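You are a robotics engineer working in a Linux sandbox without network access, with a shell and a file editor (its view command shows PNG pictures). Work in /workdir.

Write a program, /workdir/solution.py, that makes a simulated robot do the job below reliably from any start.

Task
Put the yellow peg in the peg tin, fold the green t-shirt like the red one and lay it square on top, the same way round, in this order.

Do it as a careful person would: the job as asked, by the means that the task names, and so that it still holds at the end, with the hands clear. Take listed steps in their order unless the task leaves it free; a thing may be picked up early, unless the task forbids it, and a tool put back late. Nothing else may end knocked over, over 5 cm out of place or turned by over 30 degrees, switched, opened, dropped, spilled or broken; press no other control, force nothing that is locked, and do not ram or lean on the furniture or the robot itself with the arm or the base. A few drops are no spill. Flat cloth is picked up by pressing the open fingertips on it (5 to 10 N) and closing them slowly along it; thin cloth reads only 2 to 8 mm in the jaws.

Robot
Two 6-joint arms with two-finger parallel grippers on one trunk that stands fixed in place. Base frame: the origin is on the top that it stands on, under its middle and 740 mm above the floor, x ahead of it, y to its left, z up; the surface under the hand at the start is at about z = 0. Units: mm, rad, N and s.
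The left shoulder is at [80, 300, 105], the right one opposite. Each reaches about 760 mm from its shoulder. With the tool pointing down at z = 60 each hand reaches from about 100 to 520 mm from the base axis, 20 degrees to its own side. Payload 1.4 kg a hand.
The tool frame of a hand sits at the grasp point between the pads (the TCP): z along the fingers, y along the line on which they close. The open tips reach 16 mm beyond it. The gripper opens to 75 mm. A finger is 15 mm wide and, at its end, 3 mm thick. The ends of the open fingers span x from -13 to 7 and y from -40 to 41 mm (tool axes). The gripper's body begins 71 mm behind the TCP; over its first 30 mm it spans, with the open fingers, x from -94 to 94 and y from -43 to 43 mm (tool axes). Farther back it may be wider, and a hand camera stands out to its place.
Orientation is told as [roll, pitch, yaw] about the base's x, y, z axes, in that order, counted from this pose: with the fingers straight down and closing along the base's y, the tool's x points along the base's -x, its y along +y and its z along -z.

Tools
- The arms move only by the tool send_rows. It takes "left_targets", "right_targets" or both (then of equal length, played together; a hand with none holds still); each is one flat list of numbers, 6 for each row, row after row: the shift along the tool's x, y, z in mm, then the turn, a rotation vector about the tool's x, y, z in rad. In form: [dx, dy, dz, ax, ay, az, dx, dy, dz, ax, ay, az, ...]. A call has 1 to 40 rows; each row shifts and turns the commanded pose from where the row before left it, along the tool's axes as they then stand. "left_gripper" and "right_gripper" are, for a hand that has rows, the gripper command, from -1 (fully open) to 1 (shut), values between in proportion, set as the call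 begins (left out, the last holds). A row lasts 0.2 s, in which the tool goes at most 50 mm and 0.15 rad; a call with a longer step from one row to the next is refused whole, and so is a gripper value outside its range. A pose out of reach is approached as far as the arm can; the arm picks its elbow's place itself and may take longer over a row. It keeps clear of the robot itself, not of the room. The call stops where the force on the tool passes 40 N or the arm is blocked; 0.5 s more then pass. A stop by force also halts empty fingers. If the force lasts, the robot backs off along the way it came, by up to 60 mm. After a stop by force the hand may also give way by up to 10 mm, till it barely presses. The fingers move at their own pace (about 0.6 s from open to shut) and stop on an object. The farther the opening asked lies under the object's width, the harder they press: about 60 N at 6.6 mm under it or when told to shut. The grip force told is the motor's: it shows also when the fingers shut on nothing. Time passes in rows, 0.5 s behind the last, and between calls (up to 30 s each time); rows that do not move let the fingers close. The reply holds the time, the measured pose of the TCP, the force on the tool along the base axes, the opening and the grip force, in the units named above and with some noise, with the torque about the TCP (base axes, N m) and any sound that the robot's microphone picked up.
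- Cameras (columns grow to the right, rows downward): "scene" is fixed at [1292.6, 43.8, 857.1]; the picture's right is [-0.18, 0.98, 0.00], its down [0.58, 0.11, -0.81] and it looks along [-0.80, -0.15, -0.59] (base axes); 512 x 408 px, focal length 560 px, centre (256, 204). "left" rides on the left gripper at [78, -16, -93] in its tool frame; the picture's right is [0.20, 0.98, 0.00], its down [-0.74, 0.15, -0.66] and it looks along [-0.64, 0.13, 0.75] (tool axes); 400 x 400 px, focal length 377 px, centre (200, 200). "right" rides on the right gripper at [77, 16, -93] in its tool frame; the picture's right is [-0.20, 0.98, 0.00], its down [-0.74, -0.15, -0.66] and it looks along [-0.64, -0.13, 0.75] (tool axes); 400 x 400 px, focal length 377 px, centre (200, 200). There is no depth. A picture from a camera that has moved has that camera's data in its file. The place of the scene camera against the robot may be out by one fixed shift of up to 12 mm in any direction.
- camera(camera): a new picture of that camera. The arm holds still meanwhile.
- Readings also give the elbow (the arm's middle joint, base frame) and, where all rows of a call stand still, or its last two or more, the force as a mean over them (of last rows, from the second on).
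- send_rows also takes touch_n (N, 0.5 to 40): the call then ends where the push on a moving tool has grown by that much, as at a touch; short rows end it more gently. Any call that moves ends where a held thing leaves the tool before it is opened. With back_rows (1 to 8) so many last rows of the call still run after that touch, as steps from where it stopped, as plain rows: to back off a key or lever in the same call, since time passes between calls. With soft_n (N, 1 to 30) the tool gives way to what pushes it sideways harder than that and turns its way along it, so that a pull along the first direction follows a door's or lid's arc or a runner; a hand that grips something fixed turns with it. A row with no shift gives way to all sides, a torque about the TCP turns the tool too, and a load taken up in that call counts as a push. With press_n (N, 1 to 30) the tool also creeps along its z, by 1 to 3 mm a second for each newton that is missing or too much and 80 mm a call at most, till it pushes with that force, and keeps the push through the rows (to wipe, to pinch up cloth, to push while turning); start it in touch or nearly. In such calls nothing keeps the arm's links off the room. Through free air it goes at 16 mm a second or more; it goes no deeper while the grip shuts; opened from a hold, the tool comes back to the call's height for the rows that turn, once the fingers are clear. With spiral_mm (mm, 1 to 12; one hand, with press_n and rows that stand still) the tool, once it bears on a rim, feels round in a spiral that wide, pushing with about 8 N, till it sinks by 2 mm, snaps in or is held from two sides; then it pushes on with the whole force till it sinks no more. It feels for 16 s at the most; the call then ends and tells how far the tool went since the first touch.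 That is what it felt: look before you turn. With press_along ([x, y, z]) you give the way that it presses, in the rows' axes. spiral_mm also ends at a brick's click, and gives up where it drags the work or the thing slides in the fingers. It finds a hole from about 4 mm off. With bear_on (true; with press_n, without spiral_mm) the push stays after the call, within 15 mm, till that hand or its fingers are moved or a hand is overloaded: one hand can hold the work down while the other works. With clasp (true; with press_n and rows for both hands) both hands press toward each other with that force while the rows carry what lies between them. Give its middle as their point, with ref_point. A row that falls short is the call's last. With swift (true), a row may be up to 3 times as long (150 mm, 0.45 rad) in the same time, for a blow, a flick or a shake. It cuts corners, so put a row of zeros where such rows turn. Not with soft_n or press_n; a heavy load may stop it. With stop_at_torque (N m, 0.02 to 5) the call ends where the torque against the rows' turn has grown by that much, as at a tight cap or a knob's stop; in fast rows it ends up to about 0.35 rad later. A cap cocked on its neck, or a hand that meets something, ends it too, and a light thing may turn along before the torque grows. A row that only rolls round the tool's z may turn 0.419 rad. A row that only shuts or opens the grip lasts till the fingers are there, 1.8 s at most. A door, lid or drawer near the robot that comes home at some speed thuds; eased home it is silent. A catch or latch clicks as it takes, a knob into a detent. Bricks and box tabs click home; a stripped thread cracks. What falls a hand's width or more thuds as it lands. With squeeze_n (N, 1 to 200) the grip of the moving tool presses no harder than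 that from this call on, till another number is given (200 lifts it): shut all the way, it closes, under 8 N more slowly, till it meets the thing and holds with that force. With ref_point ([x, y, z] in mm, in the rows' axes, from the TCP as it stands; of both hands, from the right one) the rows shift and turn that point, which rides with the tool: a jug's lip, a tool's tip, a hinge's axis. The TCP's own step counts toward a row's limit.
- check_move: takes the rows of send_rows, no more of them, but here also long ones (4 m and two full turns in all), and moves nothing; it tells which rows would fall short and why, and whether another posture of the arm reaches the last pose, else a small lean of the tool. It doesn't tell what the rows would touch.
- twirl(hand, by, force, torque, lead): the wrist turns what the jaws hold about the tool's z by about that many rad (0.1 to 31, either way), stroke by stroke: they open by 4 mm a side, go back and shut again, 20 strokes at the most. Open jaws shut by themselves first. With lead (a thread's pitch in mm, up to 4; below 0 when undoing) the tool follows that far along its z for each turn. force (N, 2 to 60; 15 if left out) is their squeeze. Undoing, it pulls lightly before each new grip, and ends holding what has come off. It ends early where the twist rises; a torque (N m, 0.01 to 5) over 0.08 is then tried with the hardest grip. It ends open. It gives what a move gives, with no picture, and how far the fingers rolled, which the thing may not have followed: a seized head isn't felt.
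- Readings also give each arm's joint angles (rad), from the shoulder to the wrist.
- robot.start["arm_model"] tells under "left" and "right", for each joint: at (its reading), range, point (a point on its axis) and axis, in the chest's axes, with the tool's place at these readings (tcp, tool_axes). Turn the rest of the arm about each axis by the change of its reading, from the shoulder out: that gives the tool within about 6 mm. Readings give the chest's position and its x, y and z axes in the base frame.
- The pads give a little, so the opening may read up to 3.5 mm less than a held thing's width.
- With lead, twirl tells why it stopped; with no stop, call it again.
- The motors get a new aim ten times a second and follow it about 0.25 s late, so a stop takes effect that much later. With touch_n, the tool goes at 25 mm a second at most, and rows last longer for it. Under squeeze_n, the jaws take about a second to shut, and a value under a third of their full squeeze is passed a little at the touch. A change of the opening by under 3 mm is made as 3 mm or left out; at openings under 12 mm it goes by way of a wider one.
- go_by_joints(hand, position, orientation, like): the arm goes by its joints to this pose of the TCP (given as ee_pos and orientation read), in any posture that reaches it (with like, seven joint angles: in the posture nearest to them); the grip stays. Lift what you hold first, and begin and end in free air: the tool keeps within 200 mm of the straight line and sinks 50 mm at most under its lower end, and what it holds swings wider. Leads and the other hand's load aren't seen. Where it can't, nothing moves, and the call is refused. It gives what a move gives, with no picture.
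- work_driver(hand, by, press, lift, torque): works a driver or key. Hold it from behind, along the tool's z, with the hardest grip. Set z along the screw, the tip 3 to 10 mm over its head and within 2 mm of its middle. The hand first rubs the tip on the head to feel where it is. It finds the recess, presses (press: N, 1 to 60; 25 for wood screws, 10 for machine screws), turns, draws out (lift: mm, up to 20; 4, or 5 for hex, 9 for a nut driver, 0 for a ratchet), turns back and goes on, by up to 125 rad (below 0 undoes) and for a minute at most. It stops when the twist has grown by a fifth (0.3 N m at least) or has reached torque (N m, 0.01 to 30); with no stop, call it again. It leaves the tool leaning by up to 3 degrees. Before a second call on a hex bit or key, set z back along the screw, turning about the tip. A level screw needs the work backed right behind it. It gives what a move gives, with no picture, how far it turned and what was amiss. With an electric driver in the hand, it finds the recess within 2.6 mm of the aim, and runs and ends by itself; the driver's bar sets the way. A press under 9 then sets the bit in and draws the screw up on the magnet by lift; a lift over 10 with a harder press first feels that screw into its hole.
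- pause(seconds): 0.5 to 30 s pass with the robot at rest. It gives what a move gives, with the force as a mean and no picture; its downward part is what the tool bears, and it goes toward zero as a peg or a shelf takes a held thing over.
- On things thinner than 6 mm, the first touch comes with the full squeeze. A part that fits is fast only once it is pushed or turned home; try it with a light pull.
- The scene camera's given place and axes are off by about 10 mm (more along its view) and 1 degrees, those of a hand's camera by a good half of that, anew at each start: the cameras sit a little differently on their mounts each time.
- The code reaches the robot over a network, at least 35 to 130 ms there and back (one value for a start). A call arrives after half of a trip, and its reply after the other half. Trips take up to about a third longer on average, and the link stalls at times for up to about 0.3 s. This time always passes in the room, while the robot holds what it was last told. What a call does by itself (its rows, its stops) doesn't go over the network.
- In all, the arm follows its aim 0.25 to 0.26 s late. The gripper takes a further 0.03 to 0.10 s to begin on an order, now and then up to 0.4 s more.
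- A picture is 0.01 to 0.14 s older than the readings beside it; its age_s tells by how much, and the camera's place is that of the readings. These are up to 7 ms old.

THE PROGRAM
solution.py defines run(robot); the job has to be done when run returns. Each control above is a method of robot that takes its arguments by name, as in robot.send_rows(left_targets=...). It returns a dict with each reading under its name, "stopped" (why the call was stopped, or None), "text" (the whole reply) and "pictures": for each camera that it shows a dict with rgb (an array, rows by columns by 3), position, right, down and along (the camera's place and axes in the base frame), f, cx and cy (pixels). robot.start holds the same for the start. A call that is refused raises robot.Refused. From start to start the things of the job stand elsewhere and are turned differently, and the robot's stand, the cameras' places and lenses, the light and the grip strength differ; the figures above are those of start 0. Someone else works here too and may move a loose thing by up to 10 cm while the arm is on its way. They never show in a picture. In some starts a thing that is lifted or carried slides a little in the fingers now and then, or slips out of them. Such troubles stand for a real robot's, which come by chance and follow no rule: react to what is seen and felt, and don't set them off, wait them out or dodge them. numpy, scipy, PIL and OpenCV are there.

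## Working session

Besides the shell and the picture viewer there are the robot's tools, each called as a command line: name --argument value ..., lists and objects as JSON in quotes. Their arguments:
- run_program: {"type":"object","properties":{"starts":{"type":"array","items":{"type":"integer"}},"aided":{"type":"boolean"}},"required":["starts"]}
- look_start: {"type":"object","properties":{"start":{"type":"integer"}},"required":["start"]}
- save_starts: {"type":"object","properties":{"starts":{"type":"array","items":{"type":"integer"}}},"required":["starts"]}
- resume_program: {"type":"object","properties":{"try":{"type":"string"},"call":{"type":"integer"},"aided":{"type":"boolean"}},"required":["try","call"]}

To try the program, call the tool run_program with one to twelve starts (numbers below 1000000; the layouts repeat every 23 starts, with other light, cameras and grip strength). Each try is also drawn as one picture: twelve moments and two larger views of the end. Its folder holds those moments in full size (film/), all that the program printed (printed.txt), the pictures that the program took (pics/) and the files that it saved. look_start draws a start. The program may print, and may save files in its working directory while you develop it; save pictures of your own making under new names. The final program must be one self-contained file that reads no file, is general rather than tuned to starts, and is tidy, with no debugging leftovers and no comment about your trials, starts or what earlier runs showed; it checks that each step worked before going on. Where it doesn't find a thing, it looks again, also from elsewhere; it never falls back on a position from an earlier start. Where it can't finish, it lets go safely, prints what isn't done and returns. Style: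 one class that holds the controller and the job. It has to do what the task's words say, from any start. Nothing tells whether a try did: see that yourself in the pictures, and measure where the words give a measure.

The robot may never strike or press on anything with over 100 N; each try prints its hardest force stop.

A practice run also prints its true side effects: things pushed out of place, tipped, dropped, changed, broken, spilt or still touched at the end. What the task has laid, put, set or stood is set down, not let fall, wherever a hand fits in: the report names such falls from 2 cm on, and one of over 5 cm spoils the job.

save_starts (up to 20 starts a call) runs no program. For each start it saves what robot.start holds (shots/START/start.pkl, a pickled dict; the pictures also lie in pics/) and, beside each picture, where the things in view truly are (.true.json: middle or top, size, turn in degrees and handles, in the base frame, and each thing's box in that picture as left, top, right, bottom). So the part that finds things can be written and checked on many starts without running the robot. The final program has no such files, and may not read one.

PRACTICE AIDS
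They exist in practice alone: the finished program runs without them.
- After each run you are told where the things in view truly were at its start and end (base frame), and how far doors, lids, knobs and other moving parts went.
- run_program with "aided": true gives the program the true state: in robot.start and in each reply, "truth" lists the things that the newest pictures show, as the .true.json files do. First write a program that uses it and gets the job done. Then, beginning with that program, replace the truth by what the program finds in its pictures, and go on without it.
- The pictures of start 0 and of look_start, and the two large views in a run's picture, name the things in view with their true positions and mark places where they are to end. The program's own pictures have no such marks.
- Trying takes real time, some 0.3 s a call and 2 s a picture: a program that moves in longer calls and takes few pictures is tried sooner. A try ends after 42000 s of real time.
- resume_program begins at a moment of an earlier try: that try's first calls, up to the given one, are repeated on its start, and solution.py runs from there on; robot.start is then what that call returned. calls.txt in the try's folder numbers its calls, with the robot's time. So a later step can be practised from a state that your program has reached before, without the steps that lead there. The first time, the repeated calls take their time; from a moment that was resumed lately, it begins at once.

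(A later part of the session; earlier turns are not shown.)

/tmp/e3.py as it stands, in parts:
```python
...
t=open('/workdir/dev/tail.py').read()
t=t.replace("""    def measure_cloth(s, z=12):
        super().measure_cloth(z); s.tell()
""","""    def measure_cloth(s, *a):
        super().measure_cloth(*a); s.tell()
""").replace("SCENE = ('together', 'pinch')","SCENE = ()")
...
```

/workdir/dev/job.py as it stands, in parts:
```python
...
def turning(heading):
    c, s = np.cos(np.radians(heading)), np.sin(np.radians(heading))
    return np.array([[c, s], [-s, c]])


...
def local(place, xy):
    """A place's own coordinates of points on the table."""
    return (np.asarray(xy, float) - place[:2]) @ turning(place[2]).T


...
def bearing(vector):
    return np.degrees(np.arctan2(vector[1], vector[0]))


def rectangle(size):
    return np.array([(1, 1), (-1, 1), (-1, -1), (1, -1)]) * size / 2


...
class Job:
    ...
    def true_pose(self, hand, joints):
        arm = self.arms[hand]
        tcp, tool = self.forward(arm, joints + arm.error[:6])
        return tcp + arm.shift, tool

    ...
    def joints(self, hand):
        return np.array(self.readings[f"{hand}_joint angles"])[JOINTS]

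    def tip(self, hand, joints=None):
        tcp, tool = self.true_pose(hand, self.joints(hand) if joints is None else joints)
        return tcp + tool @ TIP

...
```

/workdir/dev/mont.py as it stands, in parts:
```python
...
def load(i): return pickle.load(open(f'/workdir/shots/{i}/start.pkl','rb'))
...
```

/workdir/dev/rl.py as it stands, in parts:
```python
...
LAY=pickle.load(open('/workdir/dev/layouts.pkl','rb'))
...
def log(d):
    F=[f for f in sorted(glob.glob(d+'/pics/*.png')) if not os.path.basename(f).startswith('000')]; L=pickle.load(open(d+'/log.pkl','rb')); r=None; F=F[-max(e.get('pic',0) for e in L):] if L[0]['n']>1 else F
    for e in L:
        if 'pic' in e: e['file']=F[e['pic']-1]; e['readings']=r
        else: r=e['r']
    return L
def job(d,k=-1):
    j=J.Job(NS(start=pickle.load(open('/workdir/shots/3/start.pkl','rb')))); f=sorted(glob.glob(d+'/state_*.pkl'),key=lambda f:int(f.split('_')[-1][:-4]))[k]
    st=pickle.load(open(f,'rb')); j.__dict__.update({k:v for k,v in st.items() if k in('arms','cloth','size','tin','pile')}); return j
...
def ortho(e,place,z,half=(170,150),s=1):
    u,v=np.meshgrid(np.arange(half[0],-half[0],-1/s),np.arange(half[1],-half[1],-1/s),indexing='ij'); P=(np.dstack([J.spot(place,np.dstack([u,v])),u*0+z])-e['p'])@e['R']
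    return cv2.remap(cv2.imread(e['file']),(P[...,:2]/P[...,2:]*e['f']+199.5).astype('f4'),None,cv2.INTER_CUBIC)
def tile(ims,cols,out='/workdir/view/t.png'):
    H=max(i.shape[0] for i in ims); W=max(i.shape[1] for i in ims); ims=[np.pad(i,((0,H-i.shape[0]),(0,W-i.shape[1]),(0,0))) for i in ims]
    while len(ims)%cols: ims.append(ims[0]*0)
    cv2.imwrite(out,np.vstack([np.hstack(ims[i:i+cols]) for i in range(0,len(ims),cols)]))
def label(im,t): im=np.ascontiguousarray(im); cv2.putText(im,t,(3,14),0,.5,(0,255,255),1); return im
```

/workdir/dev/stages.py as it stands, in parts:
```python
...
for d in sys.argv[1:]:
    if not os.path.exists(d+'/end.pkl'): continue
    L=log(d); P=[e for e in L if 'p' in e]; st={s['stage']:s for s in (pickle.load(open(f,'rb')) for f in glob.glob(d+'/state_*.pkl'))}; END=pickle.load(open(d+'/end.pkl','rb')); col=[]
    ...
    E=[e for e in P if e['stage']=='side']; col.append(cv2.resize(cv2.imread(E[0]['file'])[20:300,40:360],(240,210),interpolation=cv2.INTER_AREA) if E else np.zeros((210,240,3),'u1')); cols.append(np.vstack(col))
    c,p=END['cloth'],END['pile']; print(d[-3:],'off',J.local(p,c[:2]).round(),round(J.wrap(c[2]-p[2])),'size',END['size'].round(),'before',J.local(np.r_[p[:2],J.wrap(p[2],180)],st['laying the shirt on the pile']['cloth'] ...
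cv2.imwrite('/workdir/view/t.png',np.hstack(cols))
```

```bash
cd /workdir/dev; cp job.py job_048.py; cat > sq.py <<'EOF'
from rl import *
first,last=[],[]
for d in sys.argv[1:]:
    T=open(d+'/out.txt').read().strip().split('\n'); R=[l[l.index('REP')+4:] for l in T if 'REP' in l]
    if not os.path.exists(d+'/end.pkl'): print(d[-3:],T[-1]); continue
    H=[r.replace('. ',' ').replace('.]',']') for r in R if 'hull' in r]; U=[r.replace(', ',',').replace('. ',' ').replace('.]',']') for r in R if 'true' in r]
    print(d[-3:],T[-1][:70] if 'Stopped' in T[-1] else 'ok',' > '.join(h[h.index('ang'):] for h in H),H[-1][:H[-1].index('ang')])
    for u in U[:1]+U[-1:]: print('   ',u)
    L=log(d); p=pickle.load(open(d+'/end.pkl','rb'))['pile']; E=[e for e in L if 'tag' in e and 'p' in e]
    for e,o in((E[0],first),(E[-1],last)):
        im=ortho(e,p,55,(130,120)); cv2.rectangle(im,(120-94,130-114),(120+94,130+114),(0,255,255),1); o.append(label(im,d[-3:]))
pad=lambda a:a+[a[0]*0]*(-len(a)%6)
first,last=pad(first),pad(last); tile(sum((first[i:i+6]+last[i:i+6] for i in range(0,len(first),6)),[]),6)
EOF
python3 sq.py ../runs/048_*
```

```text
577 ok ang -1 fold 8 collar 8 > ang 2 fold 9 collar 7 > ang -1 fold -4 collar 1 hull [-109  -97] [104  92] 
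      true [[-108,-87],[102,-83],[90,101],[-92,82]] ang 3 hem [-109  -87] neck [-83  10] top 88.0 red [0 0]
      true [[-111,-94],[99,-99],[94,83],[-101,72]] ang 1 hem [-111  -94] neck [-88  -1] top 77.0 red [0 0]
579 Stopped: the green shirt lies 21 mm and 8 degrees off the red one. Not ang -6 fold 11 collar 15 > ang -4 fold 12 collar 14 > ang -8 fold -1 collar 10 hull [-129  -88] [ 93 103] 
      true [[-127,-67],[85,-72],[74,102],[-85,101]] ang -1 hem [-123  -98] neck [-92  21] top 90.0 red [0 0]
      true [[-128,-70],[84,-82],[86,87],[-89,102]] ang -4 hem [-122 -106] neck [-101    6] top 83.0 red [0 0]
583 Stopped: the green shirt lies 17 mm and 13 degrees off the red one. No ang -5 fold 15 collar 23 > ang -5 fold 14 collar 22 > ang -13 fold -1 collar 12 hull [-131  -88] [104 111] 
      true [[-131,-52],[88,-60],[86,106],[-89,112]] ang -2 hem [-125  -98] neck [-94  19] top 89.0 red [0 0]
      true [[-131,-58],[90,-79],[102,82],[-87,111]] ang -7 hem [-122  -95] neck [-91   2] top 79.0 red [0 0]
584 ok ang 0 fold 12 collar 8 > ang 0 fold 13 collar 7 > ang -2 fold -2 collar 1 hull [-107  -88] [111  89] 
      true [[-106,-74],[101,-71],[97,82],[-88,90]] ang -1 hem [-104  -90] neck [-92  10] top 89.0 red [0 0]
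      true [[-110,-78],[96,-82],[91,71],[-88,88]] ang -3 hem [-104  -96] neck [-100   -6] top 85.0 red [0 0]
585 ok ang -6 fold 3 collar 14 > ang -5 fold 3 collar 12 hull [-134  -86] [ 95 106] 
      true [[-133,-69],[80,-85],[89,92],[-99,112]] ang -5 hem [-125 -114] neck [-100   11] top 79.0 red [ 1 -0]
      true [[-133,-69],[80,-85],[86,92],[-101,114]] ang -5 hem [-126 -116] neck [-107    4] top 81.0 red [ 1 -0]
588 ok ang 5 fold 14 collar 0 > ang 6 fold 14 collar -2 > ang 0 fold 0 collar -6 hull [-110  -97] [105  97] 
      true [[-108,-87],[103,-69],[81,108],[-92,102]] ang 4 hem [-116 -101] neck [-86  18] top 93.0 red [0 0]
      true [[-111,-94],[102,-87],[92,89],[-96,93]] ang 0 hem [-115 -101] neck [-88  -2] top 82.0 red [ 0 -1]
589 ok ang 7 fold 12 collar 9 > ang 8 fold 14 collar 5 > ang -1 fold -9 collar -11 hull [-109 -107] [100  85] 
      true [[-111,-72],[101,-62],[83,102],[-93,92]] ang 3 hem [-107  -97] neck [-101   10] top 87.0 red [0 0]
      true [[-87,-107],[100,-83],[92,76],[-94,86]] ang 2 hem [-107  -97] neck [-101  -15] top 83.0 red [0 0]
590 ok ang 1 fold -5 collar -6 > ang -1 fold -6 collar -4 hull [-112 -104] [105  94] 
      true [[-108,-104],[111,-90],[94,86],[-102,74]] ang 4 hem [-108  -95] neck [-78   3] top 83.0 red [0 0]
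      true [[-109,-104],[109,-89],[91,85],[-105,73]] ang 4 hem [-109  -98] neck [-82   2] top 80.0 red [0 0]
591 ok ang -5 fold 10 collar 15 > ang -2 fold 10 collar 13 > ang -6 fold 3 collar 11 hull [-127  -82] [102 100] 
      true [[-127,-68],[90,-68],[85,107],[-95,100]] ang 1 hem [-124 -103] neck [-93  25] top 91.0 red [0 0]
      true [[-128,-74],[88,-76],[91,92],[-99,100]] ang -1 hem [-124 -104] neck [-97  11] top 79.0 red [0 0]
593 ok ang -7 fold 1 collar 9 > ang -5 fold 2 collar 9 hull [-119  -99] [ 99 111] 
      true [[-122,-73],[91,-90],[97,87],[-91,108]] ang -5 hem [-117  -98] neck [-89  16] top 80.0 red [0 0]
      true [[-123,-73],[91,-90],[95,87],[-93,109]] ang -6 hem [-117 -101] neck [-96  12] top 79.0 red [0 0]
594 ok ang -5 fold -1 collar 10 > ang -5 fold 0 collar 7 hull [-127 -100] [ 90 106] 
      true [[-130,-79],[78,-97],[85,88],[-85,109]] ang -6 hem [-122  -91] neck [-95   7] top 88.0 red [0 1]
      true [[-130,-79],[86,-90],[82,87],[-90,108]] ang -5 hem [-123  -89] neck [-97   4] top 85.0 red [0 1]
597 ok ang -4 fold 0 collar 2 > ang 0 fold -2 collar -3 hull [-118  -99] [95 94] 
      true [[-115,-84],[98,-91],[88,87],[-92,100]] ang -3 hem [-113  -98] neck [-91   6] top 80.0 red [0 0]
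      true [[-115,-87],[98,-89],[85,86],[-101,96]] ang -2 hem [-114 -104] neck [-99  -1] top 77.0 red [0 0]
```

View /workdir/view/t.png

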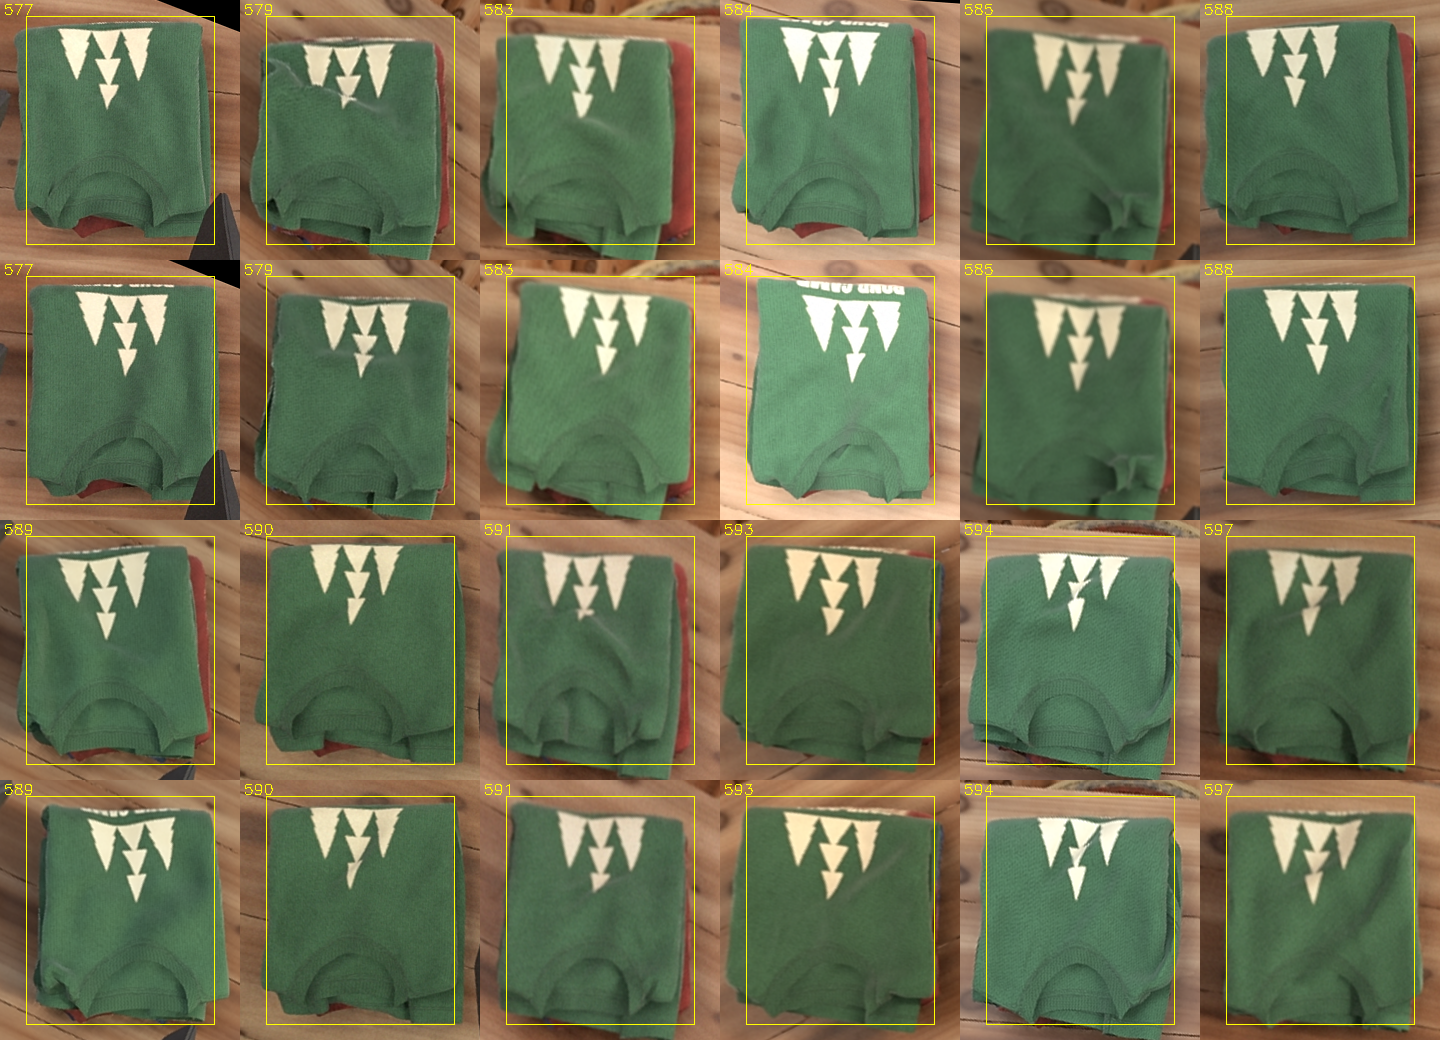

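```bash
cd /workdir/dev; cat > land2.py <<'EOF'
from rl import *
R=[]
for d in sys.argv[1:]:
    if not os.path.exists(d+'/end.pkl') or '498' in d: continue
    st={s['stage']:s for s in (pickle.load(open(f,'rb')) for f in glob.glob(d+'/state_*.pkl'))}; b=st['laying the shirt on the pile']; p=b['pile']; j=job(d); A=pickle.load(open(d+'/log.pkl','rb')); L=[e for e in A if e['stage']=='laying the shirt on the pile' and e['name']=='send_rows']
    r=LAY[int(d[-3:])%23]['folded red t-shirt']; P=np.r_[r['centre'][:2],r['yaw']-90]
    G=lambda E:[t for e in E for t in (e['r'].get('truth') or []) if t['name']=='green t-shirt']
    t0=G([e for e in A if e['stage'].startswith('lining')])[-1]; t1=G([e for e in A if e['stage'][:2] in('sq','ch') and e['name']=='camera'])[0]
    def cs(t): C=J.local(P,np.array(t['corners'])[:,:2]); m=C.mean(0); return C[np.argsort(np.arctan2(*(C-m).T[::-1]))]
    C0,C1=cs(t0),cs(t1); k=[i for i,e in enumerate(L) if e['k'].get('left_gripper')==1][-1]; j.readings=L[k]['r']; tip=J.local(P,j.tip('left')[:2]); tool=j.true_pose('left',j.joints('left'))[1]; lean=np.degrees(np.arcsin(tool[:2,2]@J.turning(p[2])[0]))
    j.readings=L[k+1]['r']; end=J.local(P,j.tip('left')[:2])
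    h0=J.local(P,np.array(t0['own_corners'])[:2,:2])[:,0]-J.local(P,t0['neck'][:2])[0]; h1=J.local(P,np.array(t1['own_corners'])[:2,:2])[:,0]-J.local(P,t1['neck'][:2])[0]
    row=[lean,C0.mean(0)[0],tip[0]-C0.mean(0)[0],end[0],h0[0],h0[1],h1[0],h1[1],C1[0,0],C1[1,0],C1[2,0],C1[3,0],J.bearing(C1[1]-C1[0]+C1[2]-C1[3]),C1.mean(0)[1],b['size'][1]]; R.append(row)
    print(d[8:11],d[-3:],'lean %2.0f start u %4.0f grip %3.0f end %3.0f | hem-neck before %3.0f %3.0f after %3.0f %3.0f | u: trail %4.0f %4.0f lead %3.0f %4.0f ang %2.0f v %3.0f w %.0f'%tuple(row))
R=np.array(R); X=np.c_[np.ones(len(R)),R[:,0]-17,R[:,1],R[:,2]]
for n,y in(('ang',R[:,12]),('tab',R[:,6]-R[:,4]),('trail hem-end',R[:,8]-R[:,3]),('trail fold-end',R[:,9]-R[:,3]),('lead fold-end',R[:,10]-R[:,3]),('lead collar-end',R[:,11]-R[:,3])):
    c=np.linalg.lstsq(X,y,rcond=None)[0]; print(n,'const,lean,start,grip',c.round(2),'sd',y.std().round(1),(y-X@c).std().round(1))
EOF
python3 land2.py ../runs/027_* ../runs/048_*
```

```text
027 483 lean 21 start u  -11 grip   2 end  -2 | hem-neck before -10  -7 after  -8  10 | u: trail -101  103 lead  80  -81 ang  6 v   5 w 177
027 484 lean 11 start u   -5 grip   1 end  -4 | hem-neck before  -3   2 after  -6  11 | u: trail  -90  116 lead  80  -97 ang 11 v   5 w 178
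027 488 lean 15 start u   -3 grip  -0 end  -1 | hem-neck before -16 -12 after -18  -6 | u: trail -103  111 lead  87  -89 ang  3 v   7 w 183
027 491 lean 36 start u   -3 grip   8 end   1 | hem-neck before -14 -16 after -15  -8 | u: trail -107  103 lead  84 -102 ang  4 v  -2 w 176
027 493 lean 30 start u  -28 grip   2 end   3 | hem-neck before   2   0 after  -9   8 | u: trail -106   95 lead  84  -91 ang  1 v  -2 w 177
027 494 lean  9 start u    4 grip  -3 end  -6 | hem-neck before  -9 -20 after -13  -3 | u: trail -117   95 lead  85  -94 ang  2 v  -2 w 180
027 500 lean  8 start u   -3 grip   1 end   4 | hem-neck before  -8  -5 after  -6  -3 | u: trail  -90  114 lead  94  -84 ang  3 v  14 w 179
027 501 lean 29 start u   -3 grip   1 end  -5 | hem-neck before  -6  -5 after -15  -5 | u: trail -116   94 lead  84  -96 ang -0 v   0 w 180
027 502 lean 21 start u   -7 grip   9 end   8 | hem-neck before  -5   2 after -14  14 | u: trail -101  101 lead  93  -89 ang  1 v  -6 w 187
027 504 lean 15 start u   -5 grip  -2 end -12 | hem-neck before   7   4 after   3  -2 | u: trail -107   96 lead  80 -110 ang  4 v  -5 w 186
048 577 lean  4 start u  -12 grip  -3 end  -7 | hem-neck before -20 -13 after -26  -3 | u: trail -108  102 lead  90  -92 ang  3 v   3 w 180
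048 579 lean 28 start u -125 grip  -3 end  -1 | hem-neck before -18 -15 after -31  -6 | u: trail -127   85 lead  74  -85 ang -1 v  16 w 187
048 583 lean 37 start u    0 grip  -3 end  -8 | hem-neck before -22 -22 after -31  -4 | u: trail -131   88 lead  86  -89 ang -2 v  26 w 183
048 584 lean  9 start u   -6 grip -11 end  -6 | hem-neck before  -5  -9 after -12   2 | u: trail -106  101 lead  97  -88 ang -1 v   7 w 173
048 585 lean 30 start u  -36 grip  -1 end  -9 | hem-neck before -18 -19 after -25 -14 | u: trail -133   80 lead  89  -99 ang -5 v  13 w 185
048 588 lean 18 start u    4 grip -13 end -16 | hem-neck before -21 -21 after -30 -15 | u: trail -108  103 lead  81  -92 ang  4 v  14 w 185
048 589 lean 13 start u  -10 grip  -5 end -11 | hem-neck before  -5  -2 after  -5   5 | u: trail -111  101 lead  83  -93 ang  3 v  15 w 178
048 590 lean  7 start u    8 grip -15 end  -5 | hem-neck before -28 -27 after -30 -17 | u: trail -108  111 lead  94 -102 ang  4 v  -9 w 180
048 591 lean 24 start u  -96 grip   4 end  -6 | hem-neck before -18 -10 after -31  -9 | u: trail -127   90 lead  85  -95 ang  1 v  18 w 181
048 593 lean 36 start u    4 grip -15 end -13 | hem-neck before -17 -14 after -28  -9 | u: trail -122   91 lead  97  -91 ang -5 v   8 w 181
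048 594 lean 19 start u  -12 grip  -5 end -10 | hem-neck before -21  -6 after -28   3 | u: trail -130   78 lead  85  -85 ang -6 v   5 w 190
048 597 lean 19 start u   -8 grip  -6 end  -6 | hem-neck before -17 -13 after -22  -7 | u: trail -115   98 lead  88  -92 ang -3 v   3 w 184
ang const,lean,start,grip [ 2.81 -0.21  0.02  0.27] sd 3.9 3.0
tab const,lean,start,grip [-3.56 -0.2   0.07  0.2 ] sd 4.3 3.0
trail hem-end const,lean,start,grip [-102.43   -0.55    0.15    0.15] sd 10.6 7.0
trail fold-end const,lean,start,grip [105.57  -0.44   0.12  -0.28] sd 9.6 6.4
lead fold-end const,lean,start,grip [ 9.022e+01  7.000e-02  7.000e-02 -8.400e-01] sd 7.8 4.8
lead collar-end const,lean,start,grip [-9.003e+01  5.000e-02 -4.000e-02 -6.900e-01] sd 7.6 6.3
```

```bash
cd /workdir/dev; wc -l job.py; sed -n 1,330p job.py
```

```text
1033 job.py
"""Put the yellow peg in its tin, fold the green t-shirt and lay it on the red one.

Lengths are in mm and headings in degrees. A place is (x, y, heading); (u, v)
are the coordinates along that heading and to its left. A shirt's heading runs
from its collar to its other end.

The arms and their cameras are first calibrated on the outline of the flat
shirt. Its sides are then folded in, its collar end is folded over to the hem,
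and the packet is turned on the table and drawn up onto the pile.
"""
from contextlib import suppress
from itertools import product
from types import SimpleNamespace

import cv2
import numpy as np
from scipy.ndimage import map_coordinates
from scipy.optimize import least_squares, minimize
from scipy.spatial.transform import Rotation

HANDS = ("left", "right")
SIDE = {"left": 1, "right": -1}
JOINTS = [0, 1, 3, 4, 5, 6]
DOWN = np.diag([-1.0, 1.0, -1.0])
TIP = np.array([-3.0, 0.0, 16.0])
OPEN = 75

# Spread of an arm's errors: joint offsets, camera turn, camera shift, hand shift.
ERROR_SPREAD = np.r_[np.radians([0.5, 0.5, 0.6, 2.3, 1.3, 1.5] + [0.4] * 3), [3.5] * 3, [3.0] * 3]

# What the fingers hide in the right hand's picture, open and holding the peg.
FINGERS = (
    [(0, 212), (50, 160), (56, 144), (112, 144), (124, 190), (134, 280), (130, 352),
     (215, 360), (228, 400), (0, 400)],
    [(278, 108), (322, 94), (346, 94), (400, 142), (400, 400), (345, 400), (343, 325), (312, 315),
     (298, 220), (278, 155)],
)
HOLDING = ([(150, 0), (215, 0), (240, 140), (400, 330), (400, 400), (20, 400), (75, 270), (160, 170)],)

# The part of the table that is searched, as a grid.
CELL = 2.0
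TABLE_X = np.arange(0, 740, CELL)
TABLE_Y = np.arange(-520, 780, CELL)

# Half the outline of the flat shirt, from the middle of its neck, and the things' sizes.
HALF_SHIRT = np.array([
    (0, 0), (-2.2, 20.9), (-4.5, 31.1), (-8.6, 42.9), (-16.5, 53.5), (-6.7, 63.9), (-2.2, 72.6),
    (33.8, 162.6), (84.4, 249.3), (96.8, 260), (186.7, 203.5), (169.5, 166), (434.5, 166),
])
SHIRT = np.vstack([HALF_SHIRT, HALF_SHIRT[:0:-1] * (1, -1)])
SHIRT_LENGTH = 434.5
SHIRT_MIDDLE = np.array([SHIRT_LENGTH / 2, 0])
SLEEVE_GRIP = (137, 222)
FOLD_LINE = 86
LAYER = 1.4
PILE_TOP = 42
FOLDED = np.array([222.0, 184.0])
PILE = np.array([229.0, 189.0])
BESIDE = np.array([0.0, -225.0])
PEG = np.array([90.0, 16.0])
TIN = np.array([135.0, 110.0])
TIN_RIM, TIN_FLOOR = 35, 4


def wrap(angle, period=360):
    return (angle + period / 2) % period - period / 2


def turning(heading):
    c, s = np.cos(np.radians(heading)), np.sin(np.radians(heading))
    return np.array([[c, s], [-s, c]])


def spot(place, uv):
    """Table coordinates of points given in a place's own."""
    return place[:2] + np.asarray(uv, float) @ turning(place[2])


def local(place, xy):
    """A place's own coordinates of points on the table."""
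    return (np.asarray(xy, float) - place[:2]) @ turning(place[2]).T


def distance(a, b):
    return np.hypot(*(a[:2] - b[:2]))


def bearing(vector):
    return np.degrees(np.arctan2(vector[1], vector[0]))


def rectangle(size):
    return np.array([(1, 1), (-1, 1), (-1, -1), (1, -1)]) * size / 2


def about(axis, angle):
    x, y, z = axis
    cross = np.array([[0, -z, y], [z, 0, -x], [-y, x, 0]])
    return np.eye(3) + np.sin(angle) * cross + (1 - np.cos(angle)) * cross @ cross


def attitude(yaw, lean=0, tilt=0):
    """Tool axes: fingers leaning toward the yaw, and tilted about it toward its right."""
    return Rotation.from_euler("ZXY", [yaw, -tilt, -lean], degrees=True).as_matrix() @ DOWN


def arch(start, end, peak, count):
    """Points on the half ellipse from start (left out) to end."""
    start, end = np.array(start, float), np.array(end, float)
    angles = np.linspace(0, np.pi, count + 1)[1:]
    points = start + np.outer((1 - np.cos(angles)) / 2, end - start)
    points[:, 2] += (peak - points[:, 2]) * np.sin(angles)
    return list(points)


def filled(polygon, half, cell):
    """A square mask, reaching `half` from the origin, that is 1 inside the polygon."""
    middle = int(half / cell)
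    mask = np.zeros((2 * middle + 1,) * 2, np.uint8)
    corners = np.round((polygon[:, ::-1] / cell + middle) * 16).astype(np.int32)
    return cv2.fillPoly(mask, [corners], 1, shift=4)


def disc(radius):
    return cv2.getStructuringElement(cv2.MORPH_ELLIPSE, (2 * int(radius / CELL) + 1,) * 2)


def colours(rgb):
    """Masks of the things' colours, by ratios that bear changes of the light."""
    r, g, b = np.moveaxis(np.log(cv2.GaussianBlur(rgb, (0, 0), 0.8) + 4), -1, 0)
    greenness, blueness = 2 * g - r - b, b - r
    green = (r - g < -0.15) & (greenness > 0.3)
    return {
        "green": green,
        "red": (r - g > 0.55) & (greenness < -0.35),
        "yellow": (blueness < -0.6) & (greenness > 0.35),
        "grey": (blueness > -0.3) & (abs(greenness) < 0.15),
        "rim": (blueness - cv2.GaussianBlur(blueness, (0, 0), 4) > 0.05) & ~green,
    }


def green_edges(rgb):
    """Pixels (column, row) where green cloth borders on something reddish, such as wood."""
    blurred = cv2.GaussianBlur(rgb, (0, 0), 0.7)
    excess = blurred[..., 1] - blurred[..., 0]
    share = excess / (blurred[..., 1] + blurred[..., 0] + 10)
    points = []
    for axis, a, b in ((0, excess[:-1], excess[1:]), (1, excess[:, :-1], excess[:, 1:])):
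        crossing = (a > 0) != (b > 0)
        found = np.argwhere(crossing).astype(float)
        found[:, axis] += a[crossing] / (a - b)[crossing]
        points.append(found)
    points = np.vstack(points).T
    slopes = np.gradient(cv2.GaussianBlur(excess, (0, 0), 1.2))
    inward = np.array([map_coordinates(slope, points, order=1) for slope in slopes])
    inward /= np.linalg.norm(inward, axis=0) + 1e-9
    inside, near, far = (map_coordinates(share, points + k * inward, order=1) for k in (3, -3, -5))
    bluish = map_coordinates(blurred[..., 2] - blurred[..., 1], points + 3 * inward, order=1) > 0
    return points.T[(inside > 0.06) & (near < -0.05) & (far < -0.05) & ~bluish, ::-1]


class Job:
    """The controller of both arms and the job that it does with them."""

    def __init__(self, robot):
        self.robot = robot
        self.readings = robot.start
        self.arms = {hand: self.model_arm(hand) for hand in HANDS}
        for hand in HANDS:
            self.take_readings_as_command(hand)
        inside = filled(SHIRT - SHIRT_MIDDLE, 350, 0.5)
        self.shirt_field = 0.5 * (cv2.distanceTransform(1 - inside, cv2.DIST_L2, 0)
                                  - cv2.distanceTransform(inside, cv2.DIST_L2, 0))
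        self.cloth = self.size = self.tin = self.pile = self.table_end = None

    # ------------------------------------------------------------ the arms' model

    def model_arm(self, hand):
        start = self.robot.start
        given, chest = start["arm_model"][hand], np.array(start["chest position"])
        points = np.array(given["point"])[JOINTS] + chest
        axes = np.array(given["axis"])[JOINTS]
        axes /= np.linalg.norm(axes, axis=1)[:, None]
        tcp = np.array(given["tcp"]) + chest
        tool = Rotation.from_matrix(np.array(given["tool_axes"]).T).as_matrix()
        wrist = points[4] + axes[4] * ((points[5] - points[4]) @ axes[4])
        picture = start["pictures"][hand]
        arm = SimpleNamespace(
            at=np.array(given["at"])[JOINTS], limits=np.array(given["range"])[JOINTS],
            points=points, axes=axes, tcp=tcp, tool=tool, base=points[0, :2],
            wrist_to_tcp=tool.T @ (tcp - wrist),
            links=np.linalg.norm(np.diff([*points[1:4], wrist], axis=0), axis=1),
            sign=np.sign([axes[0, 2], 1, 1, 1, -axes[4] @ tool[:, 0], -axes[5] @ tool[:, 2]]),
            lens=tool.T @ (picture["position"] - tcp),
            lens_axes=tool.T @ np.array([picture[k] for k in ("right", "down", "along")]).T,
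            error=np.zeros(len(ERROR_SPREAD)), shift=np.zeros(3))
        arm.zero = arm.at - arm.sign * self.link_angles(arm, tcp, tool)[0]
        arm.home = arm.zero + arm.sign * self.link_angles(arm, (400, arm.base[1], 100), DOWN)[0]
        return arm

    @staticmethod
    def forward(arm, joints):
        """The TCP and the tool's axes that the joint angles give."""
        turn, shift = np.eye(3), np.zeros(3)
        for point, axis, angle in zip(arm.points, arm.axes, joints - arm.at):
            step = about(axis, angle)
            shift = shift + turn @ (point - step @ point)
            turn = turn @ step
        return turn @ arm.tcp + shift, turn @ arm.tool

    @staticmethod
    def link_angles(arm, tcp, tool):
        """The angles between the links for a pose, and how much more the arm could stretch."""
        upper, fore, last = arm.links
        wrist = tcp - tool @ arm.wrist_to_tcp
        out = wrist[:2] - arm.base
        swing = np.arctan2(out[1], out[0])
        m = about((0, 0, 1), -swing) @ tool @ DOWN
        pitch = np.arctan2(m[0, 2], m[2, 2])
        x = np.hypot(*out) - np.hypot(*(arm.points[1, :2] - arm.base)) + last * np.sin(pitch)
        z = wrist[2] - arm.points[1, 2] + last * np.cos(pitch)
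        bend = np.arccos(np.clip((x * x + z * z - upper ** 2 - fore ** 2) / (2 * upper * fore), -1, 1))
        rise = np.arctan2(x, z) - np.arctan2(fore * np.sin(bend), upper + fore * np.cos(bend))
        angles = [swing, rise, bend, pitch - rise - bend,
                  -np.arcsin(np.clip(m[1, 2], -1, 1)), np.arctan2(m[1, 0], m[1, 1])]
        return np.array(angles), upper + fore - np.hypot(x, z)

    def set_error(self, hand, error):
        arm = self.arms[hand]
        arm.error = error
        arm.shift = (self.forward(arm, arm.home)[0] + error[12:]
                     - self.forward(arm, arm.home + error[:6])[0])

    def true_pose(self, hand, joints):
        arm = self.arms[hand]
        tcp, tool = self.forward(arm, joints + arm.error[:6])
        return tcp + arm.shift, tool

    def solve(self, hand, tip, tool):
        """Joint angles that truly put the fingertips there, and their margin to the limits."""
        arm = self.arms[hand]
        angles, spare = self.link_angles(arm, tip - tool @ TIP - arm.shift, tool)
        joints = arm.zero + arm.sign * angles - arm.error[:6]
        return joints, min(*(joints - arm.limits[:, 0]), *(arm.limits[:, 1] - joints),
                           spare / 100 - 0.02)

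    def reach(self, hand, xy, z, tool, inward=0.3):
        """Joint angles for a pose, leaning outward where it is far and inward near the base."""
        out = xy - self.arms[hand].base
        radius = np.hypot(*out)
        axis = np.array([out[1], -out[0], 0]) / radius
        for lean in np.arange(min(0, inward * (radius - 230)), 70):
            joints, margin = self.solve(hand, np.r_[xy, z], about(axis, np.radians(lean)) @ tool)
            if margin > 0.07:
                return joints
        raise RuntimeError(f"the {hand} hand can't reach {np.round(np.r_[xy, z])}")

    def facing(self, hand, xy, heading):
        """That heading or its opposite, whichever points away from the arm's base."""
        outward = bearing(xy - self.arms[hand].base)
        return outward + wrap(heading - outward, 180)

    def joints(self, hand):
        return np.array(self.readings[f"{hand}_joint angles"])[JOINTS]

    def tip(self, hand, joints=None):
        tcp, tool = self.true_pose(hand, self.joints(hand) if joints is None else joints)
        return tcp + tool @ TIP

    def gap(self, hand):
        return self.readings[f"{hand}_finger_gap"]

    # ------------------------------------------------------------ moving

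    def take_readings_as_command(self, hand):
        arm = self.arms[hand]
        arm.aim = self.joints(hand)
        arm.command = self.forward(arm, arm.aim)

    def rows_to(self, hand, goal, count):
        """`count` rows from the command to the goal's joint angles, and the pose they end in."""
        arm = self.arms[hand]
        tcp, tool = arm.command
        rows = []
        for joints in np.linspace(arm.aim, goal, count + 1)[1:]:
            next_tcp, next_tool = self.forward(arm, joints)
            rows.append(np.r_[tool.T @ (next_tcp - tcp),
                              Rotation.from_matrix(tool.T @ next_tool).as_rotvec()])
            tcp, tool = next_tcp, next_tool
        return np.array(rows), (tcp, tool)

    def move(self, paths, gap=None, step=46, turn=0.14, **options):
        """Lead hands together through their lists of joint angles; False if stopped short."""
        rows = {hand: [] for hand in paths}
        for goals in zip(*paths.values()):
            count, excess = 1, np.inf
            while excess > 1:
                legs = {hand: self.rows_to(hand, goal, count) for hand, goal in zip(paths, goals)}
                excess = max((np.linalg.norm(leg.reshape(-1, 2, 3), axis=2) / (step, turn)).max()
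                             for leg, _ in legs.values())
                count = int(count * excess) + 1
            for (hand, (leg, pose)), goal in zip(legs.items(), goals):
                rows[hand] += leg.tolist()
                self.arms[hand].aim, self.arms[hand].command = goal, pose
        for first in range(0, max(map(len, rows.values())), 40):
            call = dict(options)
            for hand in paths:
                call[f"{hand}_targets"] = sum(rows[hand][first:first + 40], [])
                if gap is not None:
                    call[f"{hand}_gripper"] = 1 - 2 * gap / OPEN
            self.readings = self.robot.send_rows(**call)
            if self.readings["stopped"] or "out of reach" in self.readings["text"]:
                for hand in paths:
                    self.take_readings_as_command(hand)
                return False
        return True

    def travel(self, hand, goal, gap=OPEN):
        """Go through free air, on a way that is no lower than its ends."""
        for _ in range(2):
            start = self.arms[hand].aim
            floor = min(self.tip(hand, start)[2], self.tip(hand, goal)[2], 130) - 5
            shares = np.linspace(0, 1, 9)[1:, None]
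            for raised in np.arange(0, 0.6, 0.1):
                way = start + shares * (goal - start)
                way[:, 1] -= raised * np.sin(np.pi * shares[:, 0])
                if min(self.tip(hand, joints)[2] for joints in way) > floor:
                    break
            if self.move({hand: list(way) if raised else [goal]}, gap):
                return
```

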